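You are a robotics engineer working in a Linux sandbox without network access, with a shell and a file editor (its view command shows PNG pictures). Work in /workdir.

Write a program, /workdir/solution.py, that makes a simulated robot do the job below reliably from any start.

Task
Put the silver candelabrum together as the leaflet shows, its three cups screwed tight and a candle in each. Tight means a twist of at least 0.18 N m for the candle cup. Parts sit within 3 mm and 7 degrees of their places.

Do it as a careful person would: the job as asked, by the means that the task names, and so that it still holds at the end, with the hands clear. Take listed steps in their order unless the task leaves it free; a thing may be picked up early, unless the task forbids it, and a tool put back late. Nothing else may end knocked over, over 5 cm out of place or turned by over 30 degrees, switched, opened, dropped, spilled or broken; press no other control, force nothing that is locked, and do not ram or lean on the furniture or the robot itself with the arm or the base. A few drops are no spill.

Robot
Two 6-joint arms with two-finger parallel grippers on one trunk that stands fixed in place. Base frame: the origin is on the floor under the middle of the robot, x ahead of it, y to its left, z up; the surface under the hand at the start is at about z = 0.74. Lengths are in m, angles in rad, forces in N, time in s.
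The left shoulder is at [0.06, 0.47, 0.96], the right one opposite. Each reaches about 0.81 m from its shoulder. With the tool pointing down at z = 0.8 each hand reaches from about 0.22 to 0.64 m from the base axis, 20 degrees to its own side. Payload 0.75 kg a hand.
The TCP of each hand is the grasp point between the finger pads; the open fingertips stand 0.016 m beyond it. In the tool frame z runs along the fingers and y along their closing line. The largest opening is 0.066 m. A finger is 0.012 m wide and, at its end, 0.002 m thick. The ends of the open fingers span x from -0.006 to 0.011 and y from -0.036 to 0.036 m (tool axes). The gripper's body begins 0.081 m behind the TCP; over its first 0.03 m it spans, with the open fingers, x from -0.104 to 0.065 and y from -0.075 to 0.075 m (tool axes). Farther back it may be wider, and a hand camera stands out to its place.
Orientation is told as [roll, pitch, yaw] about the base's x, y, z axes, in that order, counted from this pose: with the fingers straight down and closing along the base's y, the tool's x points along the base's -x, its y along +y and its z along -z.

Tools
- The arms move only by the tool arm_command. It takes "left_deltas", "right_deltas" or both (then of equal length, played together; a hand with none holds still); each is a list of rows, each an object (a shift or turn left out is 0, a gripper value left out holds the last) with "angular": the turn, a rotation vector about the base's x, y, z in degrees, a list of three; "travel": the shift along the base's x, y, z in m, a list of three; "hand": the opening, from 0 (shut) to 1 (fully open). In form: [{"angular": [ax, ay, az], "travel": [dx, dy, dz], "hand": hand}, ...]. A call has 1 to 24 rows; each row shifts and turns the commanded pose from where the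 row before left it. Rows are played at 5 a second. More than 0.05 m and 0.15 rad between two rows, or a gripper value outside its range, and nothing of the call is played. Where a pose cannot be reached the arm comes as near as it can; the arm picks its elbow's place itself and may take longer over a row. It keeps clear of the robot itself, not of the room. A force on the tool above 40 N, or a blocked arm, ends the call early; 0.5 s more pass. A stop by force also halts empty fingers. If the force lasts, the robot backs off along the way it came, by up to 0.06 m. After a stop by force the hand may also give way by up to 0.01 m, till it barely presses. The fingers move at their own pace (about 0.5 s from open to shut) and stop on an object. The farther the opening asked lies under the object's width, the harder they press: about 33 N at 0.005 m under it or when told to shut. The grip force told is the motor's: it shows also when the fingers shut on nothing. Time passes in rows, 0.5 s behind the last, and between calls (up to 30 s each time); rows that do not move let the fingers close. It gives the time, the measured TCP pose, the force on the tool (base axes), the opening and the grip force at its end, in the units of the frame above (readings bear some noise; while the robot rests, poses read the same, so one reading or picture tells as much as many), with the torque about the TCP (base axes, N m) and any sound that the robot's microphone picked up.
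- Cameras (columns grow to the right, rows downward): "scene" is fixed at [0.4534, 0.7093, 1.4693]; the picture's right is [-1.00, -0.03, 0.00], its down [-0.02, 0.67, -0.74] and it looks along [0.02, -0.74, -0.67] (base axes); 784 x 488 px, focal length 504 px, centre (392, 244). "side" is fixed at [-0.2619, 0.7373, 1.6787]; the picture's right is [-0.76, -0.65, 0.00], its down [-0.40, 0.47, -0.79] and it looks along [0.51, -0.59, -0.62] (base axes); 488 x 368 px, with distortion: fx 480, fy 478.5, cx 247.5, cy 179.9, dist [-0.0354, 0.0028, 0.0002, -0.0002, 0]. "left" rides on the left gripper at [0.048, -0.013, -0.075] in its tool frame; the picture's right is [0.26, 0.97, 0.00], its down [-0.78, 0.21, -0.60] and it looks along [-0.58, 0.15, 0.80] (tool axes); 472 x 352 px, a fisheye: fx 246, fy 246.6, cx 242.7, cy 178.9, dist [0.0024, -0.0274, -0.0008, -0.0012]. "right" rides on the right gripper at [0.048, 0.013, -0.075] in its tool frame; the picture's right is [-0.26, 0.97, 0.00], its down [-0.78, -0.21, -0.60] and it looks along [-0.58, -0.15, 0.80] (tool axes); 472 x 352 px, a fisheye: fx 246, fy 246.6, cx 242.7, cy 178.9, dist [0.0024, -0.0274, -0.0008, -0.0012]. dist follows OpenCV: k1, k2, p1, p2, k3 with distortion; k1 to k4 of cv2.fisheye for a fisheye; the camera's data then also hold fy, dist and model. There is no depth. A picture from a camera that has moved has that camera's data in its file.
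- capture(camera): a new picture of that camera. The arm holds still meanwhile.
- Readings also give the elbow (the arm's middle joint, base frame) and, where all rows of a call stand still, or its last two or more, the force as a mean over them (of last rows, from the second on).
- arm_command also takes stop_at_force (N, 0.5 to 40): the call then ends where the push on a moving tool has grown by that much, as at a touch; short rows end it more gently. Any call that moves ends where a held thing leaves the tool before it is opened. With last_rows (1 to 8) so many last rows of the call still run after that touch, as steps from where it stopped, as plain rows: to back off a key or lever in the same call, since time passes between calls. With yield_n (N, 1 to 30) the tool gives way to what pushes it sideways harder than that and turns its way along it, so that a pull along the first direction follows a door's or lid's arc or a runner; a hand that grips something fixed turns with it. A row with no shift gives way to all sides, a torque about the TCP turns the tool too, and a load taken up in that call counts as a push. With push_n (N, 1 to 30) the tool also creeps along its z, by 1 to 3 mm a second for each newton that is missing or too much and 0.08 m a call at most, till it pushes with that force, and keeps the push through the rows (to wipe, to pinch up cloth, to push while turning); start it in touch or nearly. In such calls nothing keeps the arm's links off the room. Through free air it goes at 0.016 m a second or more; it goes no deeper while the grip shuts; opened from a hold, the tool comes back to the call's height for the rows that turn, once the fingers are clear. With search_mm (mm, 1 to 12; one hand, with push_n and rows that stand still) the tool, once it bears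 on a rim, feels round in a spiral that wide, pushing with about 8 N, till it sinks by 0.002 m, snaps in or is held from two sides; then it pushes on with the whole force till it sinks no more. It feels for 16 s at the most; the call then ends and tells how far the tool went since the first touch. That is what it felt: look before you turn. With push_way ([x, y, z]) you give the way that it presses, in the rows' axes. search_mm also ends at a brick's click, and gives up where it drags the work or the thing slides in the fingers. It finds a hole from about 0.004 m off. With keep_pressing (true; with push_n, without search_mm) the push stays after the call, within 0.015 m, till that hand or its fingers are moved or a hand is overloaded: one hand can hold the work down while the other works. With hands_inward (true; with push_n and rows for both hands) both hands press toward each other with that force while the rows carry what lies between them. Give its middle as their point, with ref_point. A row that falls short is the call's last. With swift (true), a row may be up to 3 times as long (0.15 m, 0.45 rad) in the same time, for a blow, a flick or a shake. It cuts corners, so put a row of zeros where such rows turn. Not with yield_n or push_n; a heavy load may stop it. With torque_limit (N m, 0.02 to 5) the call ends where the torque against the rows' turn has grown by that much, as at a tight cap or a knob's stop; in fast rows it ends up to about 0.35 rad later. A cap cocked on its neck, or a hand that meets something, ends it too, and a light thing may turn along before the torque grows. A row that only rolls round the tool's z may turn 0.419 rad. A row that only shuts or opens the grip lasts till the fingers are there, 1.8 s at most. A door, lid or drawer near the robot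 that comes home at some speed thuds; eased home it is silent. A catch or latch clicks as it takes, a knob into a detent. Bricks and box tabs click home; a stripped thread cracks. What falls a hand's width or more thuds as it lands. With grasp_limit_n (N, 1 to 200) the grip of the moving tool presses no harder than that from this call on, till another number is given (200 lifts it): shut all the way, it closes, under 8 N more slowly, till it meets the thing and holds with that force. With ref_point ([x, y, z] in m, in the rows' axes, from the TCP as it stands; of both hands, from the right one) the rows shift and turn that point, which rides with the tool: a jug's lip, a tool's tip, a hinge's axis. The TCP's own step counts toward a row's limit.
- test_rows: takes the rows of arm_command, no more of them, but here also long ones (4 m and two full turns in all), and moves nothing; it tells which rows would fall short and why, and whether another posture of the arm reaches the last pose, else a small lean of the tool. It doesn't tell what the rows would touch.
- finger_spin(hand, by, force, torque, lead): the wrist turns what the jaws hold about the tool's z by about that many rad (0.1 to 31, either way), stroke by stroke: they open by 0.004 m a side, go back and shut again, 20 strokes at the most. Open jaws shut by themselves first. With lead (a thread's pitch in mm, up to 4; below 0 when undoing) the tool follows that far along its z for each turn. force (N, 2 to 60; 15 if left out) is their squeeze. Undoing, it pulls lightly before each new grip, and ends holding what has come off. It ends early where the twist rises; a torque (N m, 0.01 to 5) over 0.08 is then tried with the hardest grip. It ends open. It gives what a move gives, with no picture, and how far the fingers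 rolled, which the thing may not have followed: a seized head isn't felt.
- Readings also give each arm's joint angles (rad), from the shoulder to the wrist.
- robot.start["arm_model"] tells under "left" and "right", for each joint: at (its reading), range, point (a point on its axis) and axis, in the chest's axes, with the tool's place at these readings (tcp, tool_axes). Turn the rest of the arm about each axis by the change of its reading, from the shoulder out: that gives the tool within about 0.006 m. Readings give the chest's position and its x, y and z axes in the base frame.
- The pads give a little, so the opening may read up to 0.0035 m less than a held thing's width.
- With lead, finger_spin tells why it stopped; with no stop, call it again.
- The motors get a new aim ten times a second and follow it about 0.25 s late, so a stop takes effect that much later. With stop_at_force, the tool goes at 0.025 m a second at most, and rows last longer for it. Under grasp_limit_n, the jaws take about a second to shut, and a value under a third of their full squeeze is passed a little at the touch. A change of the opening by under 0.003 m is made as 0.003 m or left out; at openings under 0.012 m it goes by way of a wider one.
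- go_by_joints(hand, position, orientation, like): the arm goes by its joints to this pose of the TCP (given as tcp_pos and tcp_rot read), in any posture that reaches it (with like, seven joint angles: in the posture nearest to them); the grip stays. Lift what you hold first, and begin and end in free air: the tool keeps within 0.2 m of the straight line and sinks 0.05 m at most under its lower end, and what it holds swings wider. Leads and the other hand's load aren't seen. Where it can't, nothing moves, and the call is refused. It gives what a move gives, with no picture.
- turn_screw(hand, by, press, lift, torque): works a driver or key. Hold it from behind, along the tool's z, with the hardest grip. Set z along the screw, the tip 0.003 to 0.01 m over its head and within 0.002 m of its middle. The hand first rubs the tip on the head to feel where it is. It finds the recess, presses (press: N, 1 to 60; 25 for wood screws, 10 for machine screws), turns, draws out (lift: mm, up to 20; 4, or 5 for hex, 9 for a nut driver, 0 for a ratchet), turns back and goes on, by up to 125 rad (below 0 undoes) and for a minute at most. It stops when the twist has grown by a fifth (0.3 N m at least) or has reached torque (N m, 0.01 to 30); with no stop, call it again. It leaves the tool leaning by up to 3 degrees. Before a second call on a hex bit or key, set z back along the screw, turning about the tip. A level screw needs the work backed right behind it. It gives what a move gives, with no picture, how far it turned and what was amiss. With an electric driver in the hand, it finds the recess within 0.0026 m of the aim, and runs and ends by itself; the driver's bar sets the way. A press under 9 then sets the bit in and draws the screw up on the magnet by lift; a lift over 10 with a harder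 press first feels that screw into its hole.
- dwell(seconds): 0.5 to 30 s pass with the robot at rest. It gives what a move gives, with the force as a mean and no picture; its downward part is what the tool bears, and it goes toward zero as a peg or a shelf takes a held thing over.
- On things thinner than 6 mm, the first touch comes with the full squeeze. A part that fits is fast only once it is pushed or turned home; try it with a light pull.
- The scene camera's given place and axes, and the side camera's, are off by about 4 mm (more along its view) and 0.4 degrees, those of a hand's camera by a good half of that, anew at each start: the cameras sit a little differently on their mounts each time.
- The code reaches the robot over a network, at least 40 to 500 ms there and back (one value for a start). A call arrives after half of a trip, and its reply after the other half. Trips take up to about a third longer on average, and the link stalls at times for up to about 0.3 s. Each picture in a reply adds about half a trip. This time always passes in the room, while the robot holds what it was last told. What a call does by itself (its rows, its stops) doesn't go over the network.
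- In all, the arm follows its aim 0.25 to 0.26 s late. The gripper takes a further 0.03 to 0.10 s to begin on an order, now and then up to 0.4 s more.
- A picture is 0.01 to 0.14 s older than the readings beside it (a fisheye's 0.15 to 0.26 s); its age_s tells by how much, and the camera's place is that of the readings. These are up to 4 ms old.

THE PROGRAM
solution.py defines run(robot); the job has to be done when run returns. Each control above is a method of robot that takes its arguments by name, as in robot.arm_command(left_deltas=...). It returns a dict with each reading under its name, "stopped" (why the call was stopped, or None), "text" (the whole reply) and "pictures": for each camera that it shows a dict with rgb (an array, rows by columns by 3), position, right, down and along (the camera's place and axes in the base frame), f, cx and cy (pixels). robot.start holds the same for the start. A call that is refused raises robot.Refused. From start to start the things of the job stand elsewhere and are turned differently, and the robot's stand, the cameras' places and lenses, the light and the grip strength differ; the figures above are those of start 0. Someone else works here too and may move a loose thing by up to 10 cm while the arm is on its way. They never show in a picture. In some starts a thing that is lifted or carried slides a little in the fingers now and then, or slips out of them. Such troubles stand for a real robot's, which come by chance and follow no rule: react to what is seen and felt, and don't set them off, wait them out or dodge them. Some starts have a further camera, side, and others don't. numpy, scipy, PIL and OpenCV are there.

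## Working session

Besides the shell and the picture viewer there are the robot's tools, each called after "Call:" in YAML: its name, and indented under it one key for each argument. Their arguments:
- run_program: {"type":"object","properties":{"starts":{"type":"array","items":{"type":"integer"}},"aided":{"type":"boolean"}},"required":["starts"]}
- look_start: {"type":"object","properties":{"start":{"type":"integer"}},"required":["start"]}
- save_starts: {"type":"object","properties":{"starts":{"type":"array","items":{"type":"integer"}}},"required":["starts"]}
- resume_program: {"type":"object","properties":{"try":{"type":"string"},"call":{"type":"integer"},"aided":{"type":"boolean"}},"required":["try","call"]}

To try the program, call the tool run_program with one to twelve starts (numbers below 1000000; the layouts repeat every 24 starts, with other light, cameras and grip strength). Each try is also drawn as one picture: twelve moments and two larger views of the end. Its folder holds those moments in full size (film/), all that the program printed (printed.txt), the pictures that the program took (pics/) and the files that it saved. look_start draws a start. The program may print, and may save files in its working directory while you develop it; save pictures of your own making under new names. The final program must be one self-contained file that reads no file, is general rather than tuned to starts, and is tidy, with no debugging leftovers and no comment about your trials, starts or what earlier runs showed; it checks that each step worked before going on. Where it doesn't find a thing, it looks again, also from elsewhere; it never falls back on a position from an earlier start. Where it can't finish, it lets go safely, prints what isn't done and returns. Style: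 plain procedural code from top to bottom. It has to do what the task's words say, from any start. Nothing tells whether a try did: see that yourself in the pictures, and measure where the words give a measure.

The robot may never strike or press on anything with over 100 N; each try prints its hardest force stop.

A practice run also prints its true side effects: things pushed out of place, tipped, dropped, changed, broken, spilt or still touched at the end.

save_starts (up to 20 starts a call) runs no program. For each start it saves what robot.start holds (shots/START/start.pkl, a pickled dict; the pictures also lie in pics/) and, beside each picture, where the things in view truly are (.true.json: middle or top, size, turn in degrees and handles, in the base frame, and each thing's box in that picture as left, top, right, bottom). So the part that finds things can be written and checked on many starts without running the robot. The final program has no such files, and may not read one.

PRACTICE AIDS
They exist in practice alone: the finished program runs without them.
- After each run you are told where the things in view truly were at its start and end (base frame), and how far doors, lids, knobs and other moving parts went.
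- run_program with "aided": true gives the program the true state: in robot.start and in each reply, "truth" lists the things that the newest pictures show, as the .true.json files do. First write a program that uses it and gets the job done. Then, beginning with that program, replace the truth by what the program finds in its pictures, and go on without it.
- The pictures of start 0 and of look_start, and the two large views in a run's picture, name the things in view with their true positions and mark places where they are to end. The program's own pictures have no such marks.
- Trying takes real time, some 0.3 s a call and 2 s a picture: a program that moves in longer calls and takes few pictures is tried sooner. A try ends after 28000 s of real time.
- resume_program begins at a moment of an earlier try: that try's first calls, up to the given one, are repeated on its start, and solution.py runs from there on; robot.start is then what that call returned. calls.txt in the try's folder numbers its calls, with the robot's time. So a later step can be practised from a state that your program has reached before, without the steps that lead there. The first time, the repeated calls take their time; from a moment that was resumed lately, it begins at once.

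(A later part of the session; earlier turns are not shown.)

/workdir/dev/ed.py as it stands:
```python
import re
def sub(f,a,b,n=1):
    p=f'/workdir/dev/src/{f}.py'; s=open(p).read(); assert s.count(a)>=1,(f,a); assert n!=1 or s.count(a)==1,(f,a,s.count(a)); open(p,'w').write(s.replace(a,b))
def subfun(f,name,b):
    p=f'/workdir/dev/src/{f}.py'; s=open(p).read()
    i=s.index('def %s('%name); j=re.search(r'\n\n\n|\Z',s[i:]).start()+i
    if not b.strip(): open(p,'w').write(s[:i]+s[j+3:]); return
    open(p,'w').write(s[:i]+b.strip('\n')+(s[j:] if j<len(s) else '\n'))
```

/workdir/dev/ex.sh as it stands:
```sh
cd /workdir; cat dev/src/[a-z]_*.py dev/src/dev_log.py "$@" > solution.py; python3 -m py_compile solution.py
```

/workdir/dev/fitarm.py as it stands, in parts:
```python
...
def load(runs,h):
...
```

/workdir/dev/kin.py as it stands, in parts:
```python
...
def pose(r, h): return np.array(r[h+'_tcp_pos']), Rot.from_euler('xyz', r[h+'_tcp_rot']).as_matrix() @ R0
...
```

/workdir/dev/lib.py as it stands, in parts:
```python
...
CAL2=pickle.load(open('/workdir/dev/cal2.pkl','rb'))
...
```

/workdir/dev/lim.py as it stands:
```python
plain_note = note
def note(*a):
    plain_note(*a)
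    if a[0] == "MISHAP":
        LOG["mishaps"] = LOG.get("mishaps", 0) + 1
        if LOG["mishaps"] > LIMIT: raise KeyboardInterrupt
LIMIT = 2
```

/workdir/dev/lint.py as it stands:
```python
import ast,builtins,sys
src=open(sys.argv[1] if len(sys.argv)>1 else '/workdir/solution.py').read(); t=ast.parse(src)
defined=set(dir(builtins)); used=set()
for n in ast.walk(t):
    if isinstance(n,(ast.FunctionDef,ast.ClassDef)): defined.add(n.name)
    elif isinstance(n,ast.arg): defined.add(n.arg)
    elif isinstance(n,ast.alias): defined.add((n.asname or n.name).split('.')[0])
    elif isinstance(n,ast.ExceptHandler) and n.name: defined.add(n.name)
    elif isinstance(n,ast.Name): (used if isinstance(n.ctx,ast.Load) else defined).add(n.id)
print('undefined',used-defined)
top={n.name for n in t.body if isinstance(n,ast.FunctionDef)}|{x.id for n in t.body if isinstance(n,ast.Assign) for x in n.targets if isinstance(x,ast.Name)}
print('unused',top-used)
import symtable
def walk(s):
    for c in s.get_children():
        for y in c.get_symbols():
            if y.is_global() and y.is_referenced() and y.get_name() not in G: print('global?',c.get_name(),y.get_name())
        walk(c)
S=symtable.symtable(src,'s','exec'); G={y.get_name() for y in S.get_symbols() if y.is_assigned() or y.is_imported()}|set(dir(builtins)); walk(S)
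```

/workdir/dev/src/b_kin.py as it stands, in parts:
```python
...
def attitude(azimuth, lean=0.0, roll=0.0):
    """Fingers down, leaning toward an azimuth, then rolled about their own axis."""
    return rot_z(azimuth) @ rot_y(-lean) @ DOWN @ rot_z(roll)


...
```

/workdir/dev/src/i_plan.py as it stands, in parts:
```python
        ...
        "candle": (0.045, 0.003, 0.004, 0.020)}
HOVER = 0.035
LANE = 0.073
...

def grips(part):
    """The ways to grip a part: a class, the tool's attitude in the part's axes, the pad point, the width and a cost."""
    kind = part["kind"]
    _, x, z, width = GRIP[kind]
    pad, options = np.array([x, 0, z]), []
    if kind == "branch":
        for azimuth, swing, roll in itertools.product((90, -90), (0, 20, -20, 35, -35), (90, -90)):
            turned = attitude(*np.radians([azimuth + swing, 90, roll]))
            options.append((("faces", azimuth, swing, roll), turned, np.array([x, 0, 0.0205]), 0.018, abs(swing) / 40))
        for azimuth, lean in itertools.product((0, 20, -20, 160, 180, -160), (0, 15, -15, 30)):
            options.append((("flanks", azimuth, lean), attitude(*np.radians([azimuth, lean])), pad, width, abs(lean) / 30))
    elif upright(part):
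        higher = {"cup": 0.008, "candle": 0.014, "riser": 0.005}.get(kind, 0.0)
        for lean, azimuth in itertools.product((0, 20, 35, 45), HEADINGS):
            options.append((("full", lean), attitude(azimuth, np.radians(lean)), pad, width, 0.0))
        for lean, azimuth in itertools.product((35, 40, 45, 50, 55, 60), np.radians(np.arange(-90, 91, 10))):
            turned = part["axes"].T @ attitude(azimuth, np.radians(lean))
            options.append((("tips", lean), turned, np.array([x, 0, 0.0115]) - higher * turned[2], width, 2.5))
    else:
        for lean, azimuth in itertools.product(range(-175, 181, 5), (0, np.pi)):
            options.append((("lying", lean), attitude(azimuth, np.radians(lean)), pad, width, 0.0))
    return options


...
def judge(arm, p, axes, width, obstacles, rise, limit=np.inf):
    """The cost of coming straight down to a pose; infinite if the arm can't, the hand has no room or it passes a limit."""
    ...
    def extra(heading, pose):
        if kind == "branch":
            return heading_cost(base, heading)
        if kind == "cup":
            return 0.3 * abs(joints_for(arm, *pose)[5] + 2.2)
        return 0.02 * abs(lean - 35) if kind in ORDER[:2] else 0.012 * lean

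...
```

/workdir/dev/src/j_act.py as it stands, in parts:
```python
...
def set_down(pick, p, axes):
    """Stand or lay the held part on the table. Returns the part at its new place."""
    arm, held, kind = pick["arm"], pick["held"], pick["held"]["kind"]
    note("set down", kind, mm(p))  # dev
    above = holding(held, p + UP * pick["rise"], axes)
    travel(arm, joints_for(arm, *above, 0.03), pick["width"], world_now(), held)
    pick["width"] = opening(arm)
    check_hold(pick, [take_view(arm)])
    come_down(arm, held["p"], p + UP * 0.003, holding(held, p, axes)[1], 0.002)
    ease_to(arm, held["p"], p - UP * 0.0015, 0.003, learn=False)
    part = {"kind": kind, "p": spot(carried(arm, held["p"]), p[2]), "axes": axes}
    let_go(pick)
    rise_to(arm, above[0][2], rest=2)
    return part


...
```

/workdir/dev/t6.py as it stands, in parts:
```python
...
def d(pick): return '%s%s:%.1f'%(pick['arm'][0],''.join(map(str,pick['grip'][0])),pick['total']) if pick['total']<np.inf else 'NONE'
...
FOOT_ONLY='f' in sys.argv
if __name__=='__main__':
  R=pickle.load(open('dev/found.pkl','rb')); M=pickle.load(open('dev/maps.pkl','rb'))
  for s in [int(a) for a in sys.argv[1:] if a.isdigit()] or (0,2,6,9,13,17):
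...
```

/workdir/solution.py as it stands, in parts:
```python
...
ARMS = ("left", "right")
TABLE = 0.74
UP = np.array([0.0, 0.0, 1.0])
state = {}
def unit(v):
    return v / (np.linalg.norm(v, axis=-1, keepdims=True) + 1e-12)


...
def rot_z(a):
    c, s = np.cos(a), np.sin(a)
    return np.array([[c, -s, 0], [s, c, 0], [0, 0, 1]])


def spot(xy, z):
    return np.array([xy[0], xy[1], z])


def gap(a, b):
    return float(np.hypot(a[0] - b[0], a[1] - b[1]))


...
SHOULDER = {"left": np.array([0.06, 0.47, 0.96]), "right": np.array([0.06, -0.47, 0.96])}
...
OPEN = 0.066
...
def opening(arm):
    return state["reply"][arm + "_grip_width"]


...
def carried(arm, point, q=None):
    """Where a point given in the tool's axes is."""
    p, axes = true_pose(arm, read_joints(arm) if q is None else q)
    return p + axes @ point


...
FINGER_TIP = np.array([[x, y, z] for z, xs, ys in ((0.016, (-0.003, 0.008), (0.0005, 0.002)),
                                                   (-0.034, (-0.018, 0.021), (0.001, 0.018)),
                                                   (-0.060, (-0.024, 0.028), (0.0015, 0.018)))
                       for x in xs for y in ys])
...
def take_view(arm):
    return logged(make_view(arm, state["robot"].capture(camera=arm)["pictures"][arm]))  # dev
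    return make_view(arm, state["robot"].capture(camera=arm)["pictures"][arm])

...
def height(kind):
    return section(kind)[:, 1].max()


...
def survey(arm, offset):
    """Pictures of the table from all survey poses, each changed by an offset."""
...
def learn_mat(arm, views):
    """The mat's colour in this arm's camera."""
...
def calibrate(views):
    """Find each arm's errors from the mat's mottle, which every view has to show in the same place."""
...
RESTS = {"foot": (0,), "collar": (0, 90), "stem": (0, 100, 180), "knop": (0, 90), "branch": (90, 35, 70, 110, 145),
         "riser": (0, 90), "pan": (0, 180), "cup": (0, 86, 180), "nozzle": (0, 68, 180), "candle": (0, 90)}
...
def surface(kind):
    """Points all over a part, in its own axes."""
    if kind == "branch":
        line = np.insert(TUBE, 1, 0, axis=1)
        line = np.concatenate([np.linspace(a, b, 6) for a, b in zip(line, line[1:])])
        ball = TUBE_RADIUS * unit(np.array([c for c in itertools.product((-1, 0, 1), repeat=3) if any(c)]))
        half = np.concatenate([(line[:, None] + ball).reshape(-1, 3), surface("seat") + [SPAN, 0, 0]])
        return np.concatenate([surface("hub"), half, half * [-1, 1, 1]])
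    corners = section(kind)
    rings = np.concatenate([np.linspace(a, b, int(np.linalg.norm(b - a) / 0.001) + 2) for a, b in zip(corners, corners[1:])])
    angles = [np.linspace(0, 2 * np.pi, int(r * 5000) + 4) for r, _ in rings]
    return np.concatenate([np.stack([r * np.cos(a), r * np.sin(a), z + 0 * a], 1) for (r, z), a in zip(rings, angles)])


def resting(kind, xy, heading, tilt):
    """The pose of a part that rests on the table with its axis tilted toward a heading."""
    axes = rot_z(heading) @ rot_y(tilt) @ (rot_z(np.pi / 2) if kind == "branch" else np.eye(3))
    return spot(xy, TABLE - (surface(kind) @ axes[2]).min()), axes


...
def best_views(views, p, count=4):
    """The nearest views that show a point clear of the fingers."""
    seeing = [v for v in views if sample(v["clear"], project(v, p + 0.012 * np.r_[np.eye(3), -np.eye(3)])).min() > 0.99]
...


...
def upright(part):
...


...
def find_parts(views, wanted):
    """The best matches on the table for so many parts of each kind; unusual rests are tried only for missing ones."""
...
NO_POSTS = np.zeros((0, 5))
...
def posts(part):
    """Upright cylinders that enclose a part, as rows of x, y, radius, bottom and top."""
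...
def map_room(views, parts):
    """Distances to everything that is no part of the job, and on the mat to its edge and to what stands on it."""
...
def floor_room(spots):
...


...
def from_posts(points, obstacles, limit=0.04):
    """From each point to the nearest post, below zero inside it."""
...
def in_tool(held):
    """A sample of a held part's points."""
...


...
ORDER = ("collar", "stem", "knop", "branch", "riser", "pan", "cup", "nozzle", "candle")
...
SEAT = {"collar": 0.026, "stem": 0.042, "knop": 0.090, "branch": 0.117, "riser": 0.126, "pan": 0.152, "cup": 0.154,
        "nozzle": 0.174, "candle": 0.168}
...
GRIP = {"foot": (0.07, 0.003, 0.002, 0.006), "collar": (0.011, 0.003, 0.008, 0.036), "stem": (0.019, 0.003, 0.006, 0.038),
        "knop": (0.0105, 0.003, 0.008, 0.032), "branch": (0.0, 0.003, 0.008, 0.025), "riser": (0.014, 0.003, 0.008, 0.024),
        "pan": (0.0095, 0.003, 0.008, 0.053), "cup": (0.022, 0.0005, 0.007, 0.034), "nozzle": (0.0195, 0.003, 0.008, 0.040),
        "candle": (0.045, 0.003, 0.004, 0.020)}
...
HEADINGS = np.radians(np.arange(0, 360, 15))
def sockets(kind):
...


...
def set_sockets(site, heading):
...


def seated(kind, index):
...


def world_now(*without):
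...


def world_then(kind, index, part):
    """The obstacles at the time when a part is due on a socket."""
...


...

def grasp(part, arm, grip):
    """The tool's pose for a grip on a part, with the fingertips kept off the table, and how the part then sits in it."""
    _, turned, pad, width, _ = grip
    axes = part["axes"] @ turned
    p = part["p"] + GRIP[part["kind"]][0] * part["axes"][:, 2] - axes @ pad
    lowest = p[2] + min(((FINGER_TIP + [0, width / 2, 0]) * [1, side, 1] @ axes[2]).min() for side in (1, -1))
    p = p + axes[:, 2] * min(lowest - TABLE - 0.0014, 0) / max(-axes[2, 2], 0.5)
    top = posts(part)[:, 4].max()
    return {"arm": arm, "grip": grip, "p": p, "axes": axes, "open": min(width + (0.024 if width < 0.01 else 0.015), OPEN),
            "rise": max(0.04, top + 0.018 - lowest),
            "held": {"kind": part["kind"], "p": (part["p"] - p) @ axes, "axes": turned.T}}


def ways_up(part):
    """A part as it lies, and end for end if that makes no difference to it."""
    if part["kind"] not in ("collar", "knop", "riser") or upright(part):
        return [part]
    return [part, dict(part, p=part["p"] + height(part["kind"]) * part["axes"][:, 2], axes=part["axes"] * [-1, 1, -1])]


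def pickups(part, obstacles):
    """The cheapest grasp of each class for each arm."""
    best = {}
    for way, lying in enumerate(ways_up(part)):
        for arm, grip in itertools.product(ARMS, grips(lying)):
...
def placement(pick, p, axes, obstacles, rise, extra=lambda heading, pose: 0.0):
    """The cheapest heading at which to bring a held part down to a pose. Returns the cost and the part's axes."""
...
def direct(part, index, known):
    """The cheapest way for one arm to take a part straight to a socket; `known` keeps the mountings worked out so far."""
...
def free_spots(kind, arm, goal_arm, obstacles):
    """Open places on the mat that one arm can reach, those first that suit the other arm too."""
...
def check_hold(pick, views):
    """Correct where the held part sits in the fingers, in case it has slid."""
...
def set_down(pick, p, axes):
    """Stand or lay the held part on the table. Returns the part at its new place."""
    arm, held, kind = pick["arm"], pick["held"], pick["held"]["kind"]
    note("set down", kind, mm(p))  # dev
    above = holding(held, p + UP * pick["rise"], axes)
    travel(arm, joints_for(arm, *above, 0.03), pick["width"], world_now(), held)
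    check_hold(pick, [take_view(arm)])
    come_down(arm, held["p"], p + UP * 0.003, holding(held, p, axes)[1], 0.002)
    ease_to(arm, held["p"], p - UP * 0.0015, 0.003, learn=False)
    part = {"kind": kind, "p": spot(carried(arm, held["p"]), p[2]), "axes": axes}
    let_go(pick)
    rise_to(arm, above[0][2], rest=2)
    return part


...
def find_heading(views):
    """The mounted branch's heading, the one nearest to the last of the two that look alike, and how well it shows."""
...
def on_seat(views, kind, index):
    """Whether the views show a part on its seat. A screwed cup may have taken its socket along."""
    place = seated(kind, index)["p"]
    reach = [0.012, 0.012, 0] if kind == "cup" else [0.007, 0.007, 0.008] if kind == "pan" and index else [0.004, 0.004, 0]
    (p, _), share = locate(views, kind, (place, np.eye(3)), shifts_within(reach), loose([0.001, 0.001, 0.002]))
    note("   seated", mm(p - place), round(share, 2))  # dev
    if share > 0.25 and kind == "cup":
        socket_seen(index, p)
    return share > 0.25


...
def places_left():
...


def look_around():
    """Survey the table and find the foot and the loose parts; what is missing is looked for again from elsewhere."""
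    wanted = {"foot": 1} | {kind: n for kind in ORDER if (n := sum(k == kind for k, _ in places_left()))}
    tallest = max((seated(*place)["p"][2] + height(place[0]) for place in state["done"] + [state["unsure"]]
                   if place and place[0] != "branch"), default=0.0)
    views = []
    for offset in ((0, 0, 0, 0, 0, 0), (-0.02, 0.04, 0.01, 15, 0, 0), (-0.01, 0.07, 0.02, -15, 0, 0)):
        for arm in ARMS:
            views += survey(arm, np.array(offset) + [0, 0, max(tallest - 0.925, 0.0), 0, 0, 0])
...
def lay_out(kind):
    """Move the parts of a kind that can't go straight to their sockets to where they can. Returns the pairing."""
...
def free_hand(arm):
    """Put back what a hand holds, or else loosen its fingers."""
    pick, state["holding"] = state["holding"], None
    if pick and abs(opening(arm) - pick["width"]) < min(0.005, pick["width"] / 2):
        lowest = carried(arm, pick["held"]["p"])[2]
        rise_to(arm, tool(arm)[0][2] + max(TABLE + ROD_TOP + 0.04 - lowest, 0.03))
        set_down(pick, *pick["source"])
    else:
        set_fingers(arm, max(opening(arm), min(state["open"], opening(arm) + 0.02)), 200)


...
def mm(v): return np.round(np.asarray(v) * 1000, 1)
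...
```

```bash
cd /workdir; cat > /tmp/ed2.py <<'E'
exec(open('/workdir/dev/ed.py').read())
sub('j_act','''    pick["width"] = opening(arm)
    check_hold(pick, [take_view(arm)])
''','''    check_hold(pick, [take_view(arm)])
''')
sub('k_main','''        lowest = carried(arm, pick["held"]["p"])[2]
''','''        pick["width"], lowest = opening(arm), carried(arm, pick["held"]["p"])[2]
''')
subfun('i_plan','grasp','''
def grasp(part, arm, grip):
    """The tool's pose for a grip on a part, with the fingertips kept off the table, and how the part then sits in it."""
    _, turned, pad, width, _ = grip
    axes, opened = part["axes"] @ turned, min(width + (0.024 if width < 0.01 else 0.015), OPEN)
    p = part["p"] + GRIP[part["kind"]][0] * part["axes"][:, 2] - axes @ pad
    lowest = p[2] + min(((FINGER_TIP + [0, opened / 2, 0]) * [1, side, 1] @ axes[2]).min() for side in (1, -1))
    p = p + axes[:, 2] * min(lowest - TABLE - 0.0014, 0) / max(-axes[2, 2], 0.5)
    return {"arm": arm, "grip": grip, "p": p, "axes": axes, "open": opened,
            "rise": max(0.04, posts(part)[:, 4].max() + 0.018 - lowest),
            "held": {"kind": part["kind"], "p": (part["p"] - p) @ axes, "axes": turned.T}}
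''')
subfun('i_plan','ways_up','''
def ways_up(part):
    """Poses that look the same for a fallen part: spun about its axis, and end for end if it is symmetric."""
    if upright(part) or part["kind"] == "branch":
        return [part]
    spins = HEADINGS[:12] if part["axes"][2, 2] < -0.98 else (0, 0.35, -0.35)
    ways = [dict(part, axes=part["axes"] @ rot_z(spin)) for spin in spins]
    if part["kind"] in ("collar", "knop", "riser"):
        ways += [dict(way, p=way["p"] + height(way["kind"]) * way["axes"][:, 2], axes=way["axes"] * [-1, 1, -1]) for way in ways]
    return ways
''')
subfun('i_plan','relay','''
def rest_cost(held, obstacles, heading, pose):
    """How cramped a part would lie there, and how badly a fallen one would point for being stood up."""
    points, axis = pose[0] + in_tool(held) @ pose[1].T, pose[1] @ held["axes"][:, 2]
    room = min(from_posts(points, obstacles).min(), floor_room(points).min())
    nearest = min(SHOULDER.values(), key=lambda shoulder: gap(shoulder, pose[0]))
    pointing = 0.0 if held["kind"] in ("branch", "pan") else 4 * np.hypot(*axis[:2]) - 4 * axis @ unit(spot(nearest - pose[0], 0))
    return np.exp(-room / 0.015) + pointing if room > 0.004 else np.inf


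def relay_at(part, index, picks, tilt, keep_clear):
    """The best way to put a part down elsewhere with its axis at a tilt."""
    kind, known = part["kind"], {}
    now = world_now(part)
    later = np.r_[now, world_then(kind, index, part), keep_clear]
    goal_arm = min(ARMS, key=lambda arm: gap(SHOULDER[arm], state["sockets"][index]))
    best = {"total": np.inf}
    for arm in {pick["arm"] for pick in picks}:
        goals = ARMS if (kind in ORDER[:5] or tilt) and arm != goal_arm else (goal_arm,)
        for spot_cost, place in sorted((s for goal in goals for s in free_spots(kind, arm, goal, later)), key=lambda s: s[0]):
            if spot_cost > best["total"] or gap(place, part["p"]) < 0.03 and upright(part):
                continue
            p, axes = resting(kind, place, 0.0, tilt)
            p[2] += 0.008 * (kind == "pan" and tilt != 0)
            options = [(pick["cost"] + cost, pick, turned) for pick in [k for k in picks if k["arm"] == arm][:26]
                       for cost, turned in [placement(pick, p, axes, now, pick["rise"], functools.partial(rest_cost, pick["held"], now))]]
            cost, pick, turned = min(options, key=lambda option: option[0])
            if spot_cost + cost < best["total"]:
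                before = dict(part)
                part.update(p=p, axes=turned)
                onward = 12 + 20 * gap(place, SHOULDER[goal_arm])
                onward = min(onward, direct(part, index, known)["total"]) if upright(part) or kind == "branch" else 0.0
                part.update(before)
                best = min(best, dict(pick, total=spot_cost + cost + onward, rest=(p, turned)), key=lambda b: b["total"])
    return best


def relay(part, index, keep_clear=NO_POSTS):
    """A grasp and a resting pose that bring a part nearer to going on its socket; None if there is none.

    A fallen part that can't be stood up at once is laid on its side first; a pan is let go on its edge and tips over.
    """
    kind, picks = part["kind"], pickups(part, world_now(part))
    side = 80 if kind == "pan" else RESTS[kind][1]
    for tilt in (90,) if kind == "branch" else (0,) if upright(part) else (0, side, -side):
        plan = relay_at(part, index, picks, np.radians(tilt), keep_clear)
        if plan["total"] < np.inf:
            return plan
    return None
''')
subfun('k_main','look_around','''
def take_stock(views, parts):
    """Take over what a survey found: the loose parts, and where the foot and the mounted branch now are."""
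    state.update(foot=next(p for p in parts if p["kind"] == "foot"), loose=[p for p in parts if p["kind"] != "foot"])
    site = state["foot"]["p"] = spot(state["foot"]["p"], TABLE)
    if "heading" in state:
        set_sockets(site, state["heading"])
    if ("branch", 0) in state["done"] + [state["unsure"]]:
        set_sockets(site, find_heading(best_views(views, site + UP * SEAT["branch"], 6))[0])


def look_around():
    """Survey the table and find the foot and the loose parts; what is missing is looked for again from elsewhere.

    A part that was last put on its socket counts as mounted if it shows there, or if it is nowhere on the table.
    """
    wanted = {"foot": 1} | {kind: n for kind in ORDER if (n := sum(k == kind for k, _ in places_left()))}
    unsure, views = state["unsure"], []
    tallest = max((seated(*place)["p"][2] + height(place[0]) for place in state["done"] + [unsure]
                   if place and place[0] != "branch"), default=0.0)
    for offset in ((0, 0, 0, 0, 0, 0), (-0.02, 0.04, 0.01, 15, 0, 0), (-0.01, 0.07, 0.02, -15, 0, 0)):
        for arm in ARMS:
            views += survey(arm, np.array(offset) + [0, 0, max(tallest - 0.925, 0.0), 0, 0, 0])
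        if not state["mat"]:
            for arm in ARMS:
                learn_mat(arm, [view for view in views if view["arm"] == arm])
            calibrate(views)
        parts = find_parts(views, wanted)
        note("found", [(p["kind"], mm(p["p"])[:2].tolist(), round(float(p["axes"][2, 2]), 2), round(p["share"], 2)) for p in parts])  # dev
        missing = [kind for kind, count in wanted.items() for _ in range(count - sum(p["kind"] == kind for p in parts))]
        if "foot" not in missing:
            take_stock(views, parts)
            if not missing or unsure and missing == [unsure[0]] and on_seat(best_views(views, seated(*unsure)["p"], 6), *unsure):
                break
    if "foot" in missing:
        raise RuntimeError("the foot isn't to be seen")
    if unsure and unsure[0] in missing:
        state["done"].append(unsure)
    state["unsure"] = None
    if "room" not in state:
        map_room(views, parts)
''')
sub('j_act','''    place = seated(kind, index)["p"]
    reach =''','''    if kind == "branch":
        return find_heading(views)[1] > 0.22
    place = seated(kind, index)["p"]
    reach =''')
E
python3 /tmp/ed2.py; bash dev/ex.sh dev/lim.py; python3 dev/lint.py solution.py; cat > dev/t10.py <<'E'
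exec(open('/workdir/dev/t6.py').read().split("if __name__")[0])
R=pickle.load(open('dev/found.pkl','rb')); M=pickle.load(open('dev/maps.pkl','rb'))
rng=np.random.default_rng(int(sys.argv[1])); s=6
def note(*a): pass
def move_part(part,plan):
    print(' -> %s %s tilt %.0f'%(d(plan),plan['rest'][0][:2].round(2),np.degrees(np.arccos(plan['rest'][1][2,2]))),end=''); part.update(p=plan['rest'][0],axes=plan['rest'][1])
    if part['kind']=='pan' and not upright(part): part.update(p=spot(part['p'],TABLE),axes=np.eye(3))
state['error']={h:CAL2[s,h].copy() for h in ARMS}; state['room'],state['floor']=M[s]
for n in range(int(sys.argv[2])):
    kind,tilt=[('candle',90),('cup',86),('stem',100),('nozzle',68),('collar',90),('knop',90),('riser',90),('pan',180),('cup',180),('nozzle',180),('stem',180),('branch',90)][n%12]
    P=copy.deepcopy(R[s]); foot=[p for p in P if p['kind']=='foot'][0]; foot['p']=np.array([0.36,-0.07,TABLE]); st=ORDER.index(kind)
    state.update(foot=foot,loose=[p for p in P if p['kind']!='foot' and ORDER.index(p['kind'])>st],done=[(k,i) for k in ORDER[:st] for i in sockets(k)],busy='right'); set_sockets(foot['p'],np.radians(120))
    while True:
        xy=rng.uniform([0.28,-0.4],[0.62,0.4]); h=rng.uniform(0,6.28); p,a=resting(kind,xy,h*(tilt!=180),np.radians(tilt)); part=dict(kind=kind,p=p,axes=a); pts=p+surface(kind)[::50]@a.T
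        if from_posts(pts,world_now()).min()>0.01 and floor_room(pts).min()>0.006: break
    state['loose'].append(part); t=time.time(); print(kind,tilt,xy.round(2),'h%.0f'%np.degrees(h),end='')
    pairs=lay_out(kind); print('  ==',d(pairs[0][2]),'%.0fs'%(time.time()-t),flush=True)
E
(timeout 560 python3 dev/t10.py 1 24 > /tmp/o1.txt 2>&1 &) ; timeout 560 python3 dev/t10.py 2 24; cat /tmp/o1.txt
```

```text
undefined set()
unused {'real_run', 'restore'}
candle 90 [ 0.37 -0.16] h293  == rlying55:2.0 0s
cup 86 [0.31 0.08] h262 -> llying-125:2.1 [0.41 0.27] tilt 86 -> llying-105:0.4 [0.44 0.25] tilt 86 -> llying-100:0.3 [0.44 0.25] tilt 86 -> llying-100:0.3 [0.44 0.25] tilt 86 -> llying-100:0.3 [0.44 0.25] tilt 86 -> llying-100:0.3 [0.44 0.25] tilt 86 -> llying-100:0.3 [0.44 0.25] tilt 86 -> llying-100:0.3 [0.44 0.25] tilt 86  == NONE 60s
stem 100 [0.5  0.05] h54  == llying-90:2.2 0s
nozzle 68 [0.43 0.14] h152  == llying-65:1.7 1s
collar 90 [0.5  0.37] h246  == llying55:3.1 1s
knop 90 [0.45 0.31] h279  == llying60:1.3 1s
riser 90 [0.39 0.34] h169  == llying60:1.4 1s
pan 180 [ 0.52 -0.31] h38 -> rlying145:1.6 [ 0.51 -0.35] tilt 80  == rfull0:0.9 3s
cup 180 [0.35 0.31] h245 -> llying-130:5.3 [0.41 0.27] tilt 86 -> llying-105:0.4 [0.44 0.25] tilt 86 -> llying-100:0.3 [0.44 0.25] tilt 86 -> llying-100:0.3 [0.44 0.25] tilt 86 -> llying-100:0.3 [0.44 0.25] tilt 86 -> llying-100:0.3 [0.44 0.25] tilt 86 -> llying-100:0.3 [0.44 0.25] tilt 86 -> llying-100:0.3 [0.44 0.25] tilt 86  == NONE 59s
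nozzle 180 [0.46 0.07] h310  == NONE 6s
stem 180 [0.43 0.31] h221 -> llying-135:1.0 [0.43 0.54] tilt 100  == llying-100:2.3 7s
branch 90 [0.44 0.32] h301  == lfaces-902090:5.5 0s
candle 90 [0.41 0.38] h213  == llying-50:1.9 1s
cup 86 [ 0.34 -0.26] h217 -> rlying-45:7.1 [ 0.53 -0.37] tilt 0  == rfull0:2.3 5s
stem 100 [ 0.32 -0.38] h300  == rlying65:1.6 0s
nozzle 68 [0.49 0.  ] h337  == rlying80:3.3 0s
collar 90 [0.54 0.06] h222  == llying-65:2.1 0s
knop 90 [0.45 0.37] h82  == llying-55:1.2 1s
riser 90 [0.51 0.04] h15  == llying-50:2.0 1s
pan 180 [0.38 0.34] h282 -> llying145:1.5 [0.44 0.25] tilt 80  == lfull35:1.4 3s
cup 180 [ 0.56 -0.31] h21 -> rlying-130:5.2 [ 0.42 -0.36] tilt 86 -> rlying-105:0.5 [ 0.5  -0.35] tilt 86 -> rlying-95:0.4 [ 0.5  -0.35] tilt 86 -> rlying-95:0.4 [ 0.5  -0.35] tilt 86 -> rlying-95:0.4 [ 0.5  -0.35] tilt 86 -> rlying-95:0.4 [ 0.5  -0.35] tilt 86 -> rlying-95:0.4 [ 0.5  -0.35] tilt 86 -> rlying-95:0.4 [ 0.5  -0.35] tilt 86  == NONE 60s
nozzle 180 [ 0.46 -0.39] h53  == NONE 4s
stem 180 [ 0.49 -0.17] h327 -> rlying-130:1.1 [ 0.44 -0.38] tilt 100  == rlying-100:2.1 5s
branch 90 [0.47 0.22] h23  == lfaces-902090:5.3 0s
candle 90 [0.45 0.36] h52  == llying55:1.6 1s
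cup 86 [0.39 0.23] h109 -> llying-105:0.4 [0.44 0.25] tilt 86 -> llying-100:0.3 [0.44 0.25] tilt 86 -> llying-100:0.3 [0.44 0.25] tilt 86 -> llying-100:0.3 [0.44 0.25] tilt 86 -> llying-100:0.3 [0.44 0.25] tilt 86 -> llying-100:0.3 [0.44 0.25] tilt 86 -> llying-100:0.3 [0.44 0.25] tilt 86 -> llying-100:0.3 [0.44 0.25] tilt 86  == NONE 64s
stem 100 [ 0.35 -0.19] h270  == rlying-70:4.1 0s
nozzle 68 [ 0.37 -0.27] h349  == rlying35:1.4 1s
collar 90 [ 0.46 -0.31] h224  == rlying70:1.5 1s
knop 90 [0.54 0.09] h330  == llying-55:1.9 0s
riser 90 [0.3  0.11] h307  == llying85:2.4 1s
pan 180 [ 0.48 -0.19] h302 -> rlying145:2.0 [ 0.51 -0.35] tilt 80  == rfull0:0.9 5s
cup 180 [0.45 0.01] h271 -> llying-130:5.4 [0.41 0.27] tilt 86 -> llying-105:0.4 [0.44 0.25] tilt 86 -> llying-100:0.3 [0.44 0.25] tilt 86 -> llying-100:0.3 [0.44 0.25] tilt 86 -> llying-100:0.3 [0.44 0.25] tilt 86 -> llying-100:0.3 [0.44 0.25] tilt 86 -> llying-100:0.3 [0.44 0.25] tilt 86 -> llying-100:0.3 [0.44 0.25] tilt 86  == NONE 68s
nozzle 180 [0.33 0.26] h246  == NONE 5s
stem 180 [ 0.55 -0.25] h289 -> rlying-130:1.5 [ 0.44 -0.38] tilt 100  == rlying-100:2.1 5s
branch 90 [0.53 0.12] h155  == lfaces-90090:7.2 0s
candle 90 [0.57 0.11] h292  == llying110:4.9 0s
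cup 86 [0.4  0.03] h71 -> llying50:27.8 [0.42 0.04] tilt 0 -> rfull35:14.4 [ 0.5  -0.35] tilt 0  == rfull0:2.3 13s
stem 100 [ 0.52 -0.3 ] h135  == rlying65:1.1 0s
nozzle 68 [0.42 0.13] h164  == llying-65:1.7 0s
collar 90 [0.54 0.08] h330  == llying-55:1.6 0s
knop 90 [0.51 0.  ] h28  == llying-65:2.7 0s
riser 90 [0.45 0.23] h106  == llying70:1.5 1s
pan 180 [0.54 0.02] h54 -> llying145:2.3 [0.44 0.25] tilt 80  == lfull35:1.4 3s
```

```bash
cd /workdir; cat > /tmp/a.py <<'E'
exec(open('/workdir/dev/t6.py').read().split("if __name__")[0])
M=pickle.load(open('dev/maps.pkl','rb')); s=6
state['error']={h:np.zeros(17) for h in ARMS}; state['room'],state['floor']=M[s]
p,a=resting('cup',(0.44,0.25),np.radians(150),np.radians(86)); part=dict(kind='cup',p=p,axes=a)
for pad,hi in ((0.007,0),(0.0115,0),(0.0115,0.006)):
  print(pad,hi)
  for lean in range(25,70,5):
    turned=attitude(0,np.radians(-lean)) ; 
    out=[]
    for az in (0,np.pi):
      for sg in (1,-1):
        turned=attitude(az,np.radians(sg*lean)); g=(('lying',sg*lean),turned,np.array([0.0005,0,pad])-hi*turned[2],0.034,0)
        if (a@turned)[2,2]>-0.5: continue
        pk=grasp(part,'left',g); c=judge('left',pk['p'],pk['axes'],pk['open'],NO_POSTS,pk['rise'])
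        out.append('%d az%.0f pick %.1f place %s'%(sg*lean,az,c,[round(placement(pk,*resting('cup',(0.44,0.25),0,np.radians(t)),NO_POSTS,0.04)[0],1) for t in (0,11,-11)]))
    print('  ',out)
E
python3 /tmp/a.py
```

```text
0.007 0
   []
   ['30 az0 pick inf place [np.float64(0.2), np.float64(0.2), np.float64(0.2)]', '-30 az3 pick inf place [np.float64(0.1), np.float64(0.1), np.float64(0.4)]']
   ['35 az0 pick inf place [np.float64(0.2), np.float64(0.2), np.float64(0.3)]', '-35 az3 pick inf place [np.float64(0.2), np.float64(0.1), np.float64(1.8)]']
   ['40 az0 pick inf place [np.float64(0.2), np.float64(0.2), np.float64(0.6)]', '-40 az3 pick inf place [np.float64(0.3), np.float64(0.1), inf]']
   ['45 az0 pick inf place [np.float64(0.3), np.float64(0.2), np.float64(1.7)]', '-45 az3 pick inf place [np.float64(1.6), np.float64(0.1), inf]']
   ['50 az0 pick inf place [np.float64(0.6), np.float64(0.2), inf]', '-50 az3 pick inf place [inf, np.float64(0.2), inf]']
   ['55 az0 pick inf place [np.float64(1.7), np.float64(0.2), inf]', '-55 az3 pick inf place [inf, np.float64(0.8), inf]']
   ['60 az0 pick inf place [inf, np.float64(0.4), inf]', '-60 az3 pick inf place [inf, inf, inf]']
   ['65 az0 pick inf place [inf, np.float64(1.0), inf]', '-65 az3 pick inf place [inf, inf, inf]']
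0.0115 0
   []
   ['30 az0 pick inf place [np.float64(0.2), np.float64(0.2), np.float64(0.2)]', '-30 az3 pick inf place [np.float64(0.1), np.float64(0.1), np.float64(0.3)]']
   ['35 az0 pick inf place [np.float64(0.2), np.float64(0.2), np.float64(0.2)]', '-35 az3 pick inf place [np.float64(0.1), np.float64(0.1), np.float64(1.1)]']
   ['40 az0 pick inf place [np.float64(0.2), np.float64(0.2), np.float64(0.4)]', '-40 az3 pick inf place [np.float64(0.3), np.float64(0.1), inf]']
   ['45 az0 pick inf place [np.float64(0.2), np.float64(0.2), np.float64(1.2)]', '-45 az3 pick inf place [np.float64(1.0), np.float64(0.1), inf]']
   ['50 az0 pick inf place [np.float64(0.4), np.float64(0.2), inf]', '-50 az3 pick inf place [inf, np.float64(0.2), inf]']
   ['55 az0 pick inf place [np.float64(1.2), np.float64(0.2), inf]', '-55 az3 pick inf place [inf, np.float64(0.6), inf]']
   ['60 az0 pick inf place [inf, np.float64(0.3), inf]', '-60 az3 pick inf place [inf, np.float64(12.2), inf]']
   ['65 az0 pick inf place [inf, np.float64(0.7), inf]', '-65 az3 pick inf place [inf, inf, inf]']
0.0115 0.006
   []
   ['30 az0 pick inf place [np.float64(0.2), np.float64(0.2), np.float64(0.2)]', '-30 az3 pick inf place [np.float64(0.1), np.float64(0.1), np.float64(0.2)]']
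   ['35 az0 pick inf place [np.float64(0.2), np.float64(0.1), np.float64(0.2)]', '-35 az3 pick inf place [np.float64(0.1), np.float64(0.1), np.float64(0.5)]']
   ['40 az0 pick inf place [np.float64(0.2), np.float64(0.1), np.float64(0.3)]', '-40 az3 pick inf place [np.float64(0.2), np.float64(0.1), np.float64(4.9)]']
   ['45 az0 pick inf place [np.float64(0.2), np.float64(0.2), np.float64(0.6)]', '-45 az3 pick inf place [np.float64(0.5), np.float64(0.1), inf]']
   ['50 az0 pick inf place [np.float64(0.3), np.float64(0.2), np.float64(1.7)]', '-50 az3 pick inf place [np.float64(3.5), np.float64(0.1), inf]']
   ['55 az0 pick inf place [np.float64(0.6), np.float64(0.2), inf]', '-55 az3 pick inf place [inf, np.float64(0.3), inf]']
   ['60 az0 pick inf place [np.float64(1.7), np.float64(0.2), inf]', '-60 az3 pick inf place [inf, np.float64(1.3), inf]']
   ['65 az0 pick inf place [inf, np.float64(0.4), inf]', '-65 az3 pick inf place [inf, inf, inf]']
```

```bash
cd /workdir; cat > /tmp/ed3.py <<'E'
exec(open('/workdir/dev/ed.py').read())
subfun('i_plan','rest_cost','''
def rest_costs(kind, p, axes, obstacles):
    """For each heading: how cramped a part would be at rest there, and how hard to stand up if it lies."""
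    costs = {}
    for heading in HEADINGS:
        part = {"kind": kind, "p": p, "axes": rot_z(heading) @ axes}
        points = in_tool(part)
        room = min(from_posts(points, obstacles).min(), floor_room(points).min())
        costs[heading] = np.exp(-room / 0.015) if room > 0.004 else np.inf
        if room > 0.004 and not upright(part) and kind not in ("branch", "pan"):
            picks = [grasp(part, arm, grip) for arm in ARMS for grip in grips(part) if abs(grip[0][1]) == 45]
            costs[heading] += 2 * min(judge(k["arm"], k["p"], k["axes"], k["open"], obstacles, k["rise"], 4) for k in picks) .clip(0, 6)
    return costs
'''.replace("min(judge(k[\"arm\"], k[\"p\"], k[\"axes\"], k[\"open\"], obstacles, k[\"rise\"], 4) for k in picks) .clip(0, 6)","min([6] + [judge(k[\"arm\"], k[\"p\"], k[\"axes\"], k[\"open\"], obstacles, k[\"rise\"], 6) for k in picks])"))
sub('i_plan','''            options = [(pick["cost"] + cost, pick, turned) for pick in [k for k in picks if k["arm"] == arm][:26]
                       for cost, turned in [placement(pick, p, axes, now, pick["rise"], functools.partial(rest_cost, pick["held"], now))]]
''','''            extra = rest_costs(kind, p, axes, now)
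            options = [(pick["cost"] + cost, pick, turned) for pick in [k for k in picks if k["arm"] == arm][:26]
                       for cost, turned in [placement(pick, p, axes, now, pick["rise"], lambda heading, _: extra[heading])]]
''')
sub('i_plan','''p[2] += 0.008 * (kind == "pan" and tilt != 0)''','''p[2] += 0.008 * (kind in TIPPED and tilt != 0)''')
sub('i_plan','''    A fallen part that can't be stood up at once is laid on its side first; a pan is let go on its edge and tips over.
    """
    kind, picks = part["kind"], pickups(part, world_now(part))
    side = 80 if kind == "pan" else RESTS[kind][1]
    for tilt in (90,) if kind == "branch" else (0,) if upright(part) else (0, side, -side):''','''    A fallen part that can't be stood up at once is laid on its side first.
    """
    kind, picks = part["kind"], pickups(part, world_now(part))
    side = TIPPED.get(kind, RESTS[kind][1])
    for tilt in (90,) if kind == "branch" else (0,) if upright(part) else (10 * (kind == "cup"), side, -side):''')
sub('i_plan','HOVER = 0.035','''# Parts that are turned over by letting them go on edge, at this tilt in degrees.
TIPPED = {"pan": 80, "nozzle": 84}
HOVER = 0.035''')
sub('i_plan','''def grips(part):''','''def settled(kind, xy, axes):
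    """A part that was let go in some attitude, at the nearest tilt at which it can rest."""
    x, y, z = axes[:, 2]
    tilt = np.radians(min(RESTS[kind], key=lambda rest: abs(np.radians(rest) - np.arccos(np.clip(z, -1, 1)))))
    p, axes = resting(kind, xy, np.arctan2(y, x) * (tilt > 0), tilt)
    return {"kind": kind, "p": p, "axes": axes}


def grips(part):''')
sub('j_act','''    part = {"kind": kind, "p": spot(carried(arm, held["p"]), p[2]), "axes": axes}
''','''    part = settled(kind, carried(arm, held["p"]), axes)
''')
E
python3 /tmp/ed3.py; sed -i "s/; part.update(p=plan\['rest'\]\[0\],axes=plan\['rest'\]\[1\])/; part.update(settled(part['kind'],*plan['rest']))/; /kind'\]=='pan' and not upright/d" dev/t10.py dev/t6.py; sed -i "s/\[n%12\]/[int(sys.argv[3]) if len(sys.argv)>3 else n%12]/" dev/t10.py
(timeout 560 python3 dev/t10.py 1 12 1 > /tmp/o1.txt 2>&1 &) ; timeout 560 python3 dev/t10.py 2 24; cat /tmp/o1.txt
```

```text
candle 90 [ 0.37 -0.16] h293  == rlying55:2.0 0s
cup 86 [0.31 0.08] h262 -> llying-125:2.3 [0.44 0.25] tilt 86 -> llying-50:8.2 [0.42 0.04] tilt 10 -> rfull35:14.4 [ 0.5  -0.35] tilt 0  == rfull0:2.3 20s
stem 100 [0.5  0.05] h54  == llying-90:2.2 0s
nozzle 68 [0.43 0.14] h152  == llying-65:1.7 0s
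collar 90 [0.5  0.37] h246  == llying55:3.1 1s
knop 90 [0.45 0.31] h279  == llying60:1.3 1s
riser 90 [0.39 0.34] h169  == llying60:1.4 1s
pan 180 [ 0.52 -0.31] h38 -> rlying145:1.6 [ 0.51 -0.35] tilt 80  == rfull0:0.9 3s
cup 180 [0.35 0.31] h245 -> llying-130:5.4 [0.44 0.25] tilt 86 -> llying-50:8.2 [0.42 0.04] tilt 10 -> rfull35:14.4 [ 0.5  -0.35] tilt 0  == rfull0:2.3 27s
nozzle 180 [0.46 0.07] h310 -> rlying145:8.3 [ 0.44 -0.32] tilt 84  == rlying35:1.3 9s
stem 180 [0.43 0.31] h221 -> llying140:5.8 [0.42 0.14] tilt 100  == llying-65:1.1 12s
branch 90 [0.44 0.32] h301  == lfaces-902090:5.5 0s
candle 90 [0.41 0.38] h213  == llying-50:1.9 1s
cup 86 [ 0.34 -0.26] h217 -> rlying60:5.6 [ 0.5  -0.35] tilt 10  == rfull0:2.3 5s
stem 100 [ 0.32 -0.38] h300  == rlying65:1.6 0s
nozzle 68 [0.49 0.  ] h337  == rlying80:3.3 0s
collar 90 [0.54 0.06] h222  == llying-65:2.1 0s
knop 90 [0.45 0.37] h82  == llying-55:1.2 1s
riser 90 [0.51 0.04] h15  == llying-50:2.0 1s
pan 180 [0.38 0.34] h282 -> llying145:1.5 [0.44 0.25] tilt 80  == lfull35:1.4 3s
cup 180 [ 0.56 -0.31] h21 -> rlying-130:5.8 [ 0.53 -0.37] tilt 86 -> rlying60:3.2 [ 0.5  -0.35] tilt 10  == rfull0:2.3 9s
nozzle 180 [ 0.46 -0.39] h53 -> rlying-130:3.1 [ 0.49 -0.37] tilt 84  == rlying-30:1.3 4s
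stem 180 [ 0.49 -0.17] h327 -> rlying140:6.2 [ 0.44 -0.38] tilt 100  == rlying-55:1.0 6s
branch 90 [0.47 0.22] h23  == lfaces-902090:5.3 0s
cup 86 [0.45 0.36] h52 -> llying60:8.6 [0.42 0.04] tilt 10 -> rfull35:14.4 [ 0.5  -0.35] tilt 0  == rfull0:2.3 16s
cup 86 [0.39 0.23] h109 -> llying-115:0.9 [0.44 0.25] tilt 86 -> llying-50:8.2 [0.42 0.04] tilt 10 -> rfull35:14.4 [ 0.5  -0.35] tilt 0  == rfull0:2.3 28s
cup 86 [ 0.35 -0.19] h270 -> rlying50:3.7 [ 0.5  -0.35] tilt 10  == rfull0:2.3 4s
cup 86 [ 0.46 -0.31] h224 -> rlying65:4.4 [ 0.5  -0.35] tilt 10  == rfull0:2.3 4s
cup 86 [0.54 0.09] h330 -> llying120:1.8 [0.44 0.25] tilt 86 -> llying-50:8.2 [0.42 0.04] tilt 10 -> rfull35:14.4 [ 0.5  -0.35] tilt 0  == rfull0:2.3 21s
cup 86 [0.3  0.11] h307 -> llying95:1.5 [0.52 0.56] tilt 86 -> llying-45:8.1 [0.42 0.04] tilt 10 -> rfull35:14.4 [ 0.5  -0.35] tilt 0  == rfull0:2.3 24s
cup 86 [ 0.48 -0.19] h302 -> rlying55:3.2 [ 0.5  -0.35] tilt 10  == rfull0:2.3 5s
```

```bash
cd /workdir; sed -i 's/^LIMIT = 2/LIMIT = 3/' dev/lim.py; bash dev/ex.sh dev/lim.py; python3 dev/lint.py solution.py; timeout 300 python3 dev/t6.py 9 13 | cut -c1-220; nohup bash -c 'for i in $(seq 120); do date; ps -eo pid,pcpu,etime,args --sort=-pcpu | head -6 | cut -c1-120; ls -d runs/026*; sleep 60; done' > /tmp/mon.txt 2>&1 &
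```

```text
undefined set()
unused {'real_run', 'restore'}
START 9 foot [ 0.34  -0.166]
site [ 380. -100.  740.] 135.0 right
   slide rslide:1.7 45.0 [ 0.48  0.62  1.75  0.83  1.24 -2.38] [ 0.56  0.79  1.4   0.82  1.33 -2.2 ]
   relay cup [0.59 0.07] lfull35:14.9 [0.31 0.06]
   relay cup [0.63 0.01] ltips45:34.2 [0.36 0.05]
   relay cup [0.31 0.06] rfull20:3.3 [ 0.5  -0.38]
   relay cup [0.36 0.05] rfull20:3.9 [ 0.57 -0.43]
   collar 0 [0.32 0.36] lfull35:1.6   stem 0 [0.36 0.29] lfull35:0.9   knop 0 [0.49 0.15] lfull35:1.6   branch 0 [0.51 0.43] lfaces-902090:6.5 heading -30.0
   riser 0 [0.55 0.25] lfull35:1.4   pan 0 [ 0.33 -0.33] rfull20:1.4   pan 1 [ 0.59 -0.32] rfull20:1.1   pan 2 [0.33 0.17] lfull20:1.2
   cup 0 [ 0.5  -0.38] rfull0:2.3   cup 1 [ 0.57 -0.43] rfull0:2.5   cup 2 [0.42 0.14] lfull0:4.1
   nozzle 0 [ 0.46 -0.02] lfull45:2.5   nozzle 1 [ 0.66 -0.22] rfull35:2.2   nozzle 2 [0.39 0.  ] lfull35:1.5
   candle 0 [0.59 0.15] lfull45:1.8   candle 1 [ 0.46 -0.27] rfull20:1.1   candle 2 [ 0.55 -0.01] lfull35:2.4
   50s
START 13 foot [ 0.366 -0.095]
site [365.5 -95.2 740. ] 315.0 right
   relay cup [ 0.51 -0.04] lfull35:9.8 [0.47 0.09]
   collar 0 [0.3  0.21] lfull35:1.2   stem 0 [0.62 0.13] lfull35:1.7   knop 0 [0.51 0.35] lfull35:1.5   branch 0 [0.42 0.06] lfaces-902090:5.1 heading -30.0
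   riser 0 [0.43 0.39] lfull35:1.3   pan 0 [ 0.37 -0.33] rfull20:1.3   pan 1 [ 0.46 -0.22] rfull20:1.1   pan 2 [ 0.49 -0.49] rfull0:0.7
   cup 0 [ 0.33 -0.22] rfull0:2.6   cup 1 [ 0.52 -0.3 ] rfull0:2.3   cup 2 [0.47 0.09] lfull0:3.8
   nozzle 0 [ 0.39 -0.44] rfull20:1.4   nozzle 1 [ 0.65 -0.4 ] rfull20:1.4   nozzle 2 [0.62 0.03] lfull45:3.9
   candle 0 [ 0.72 -0.41] rfull35:1.8   candle 1 [ 0.51 -0.13] rfull45:2.9   candle 2 [ 0.64 -0.12] rfull35:2.8
   27s
```

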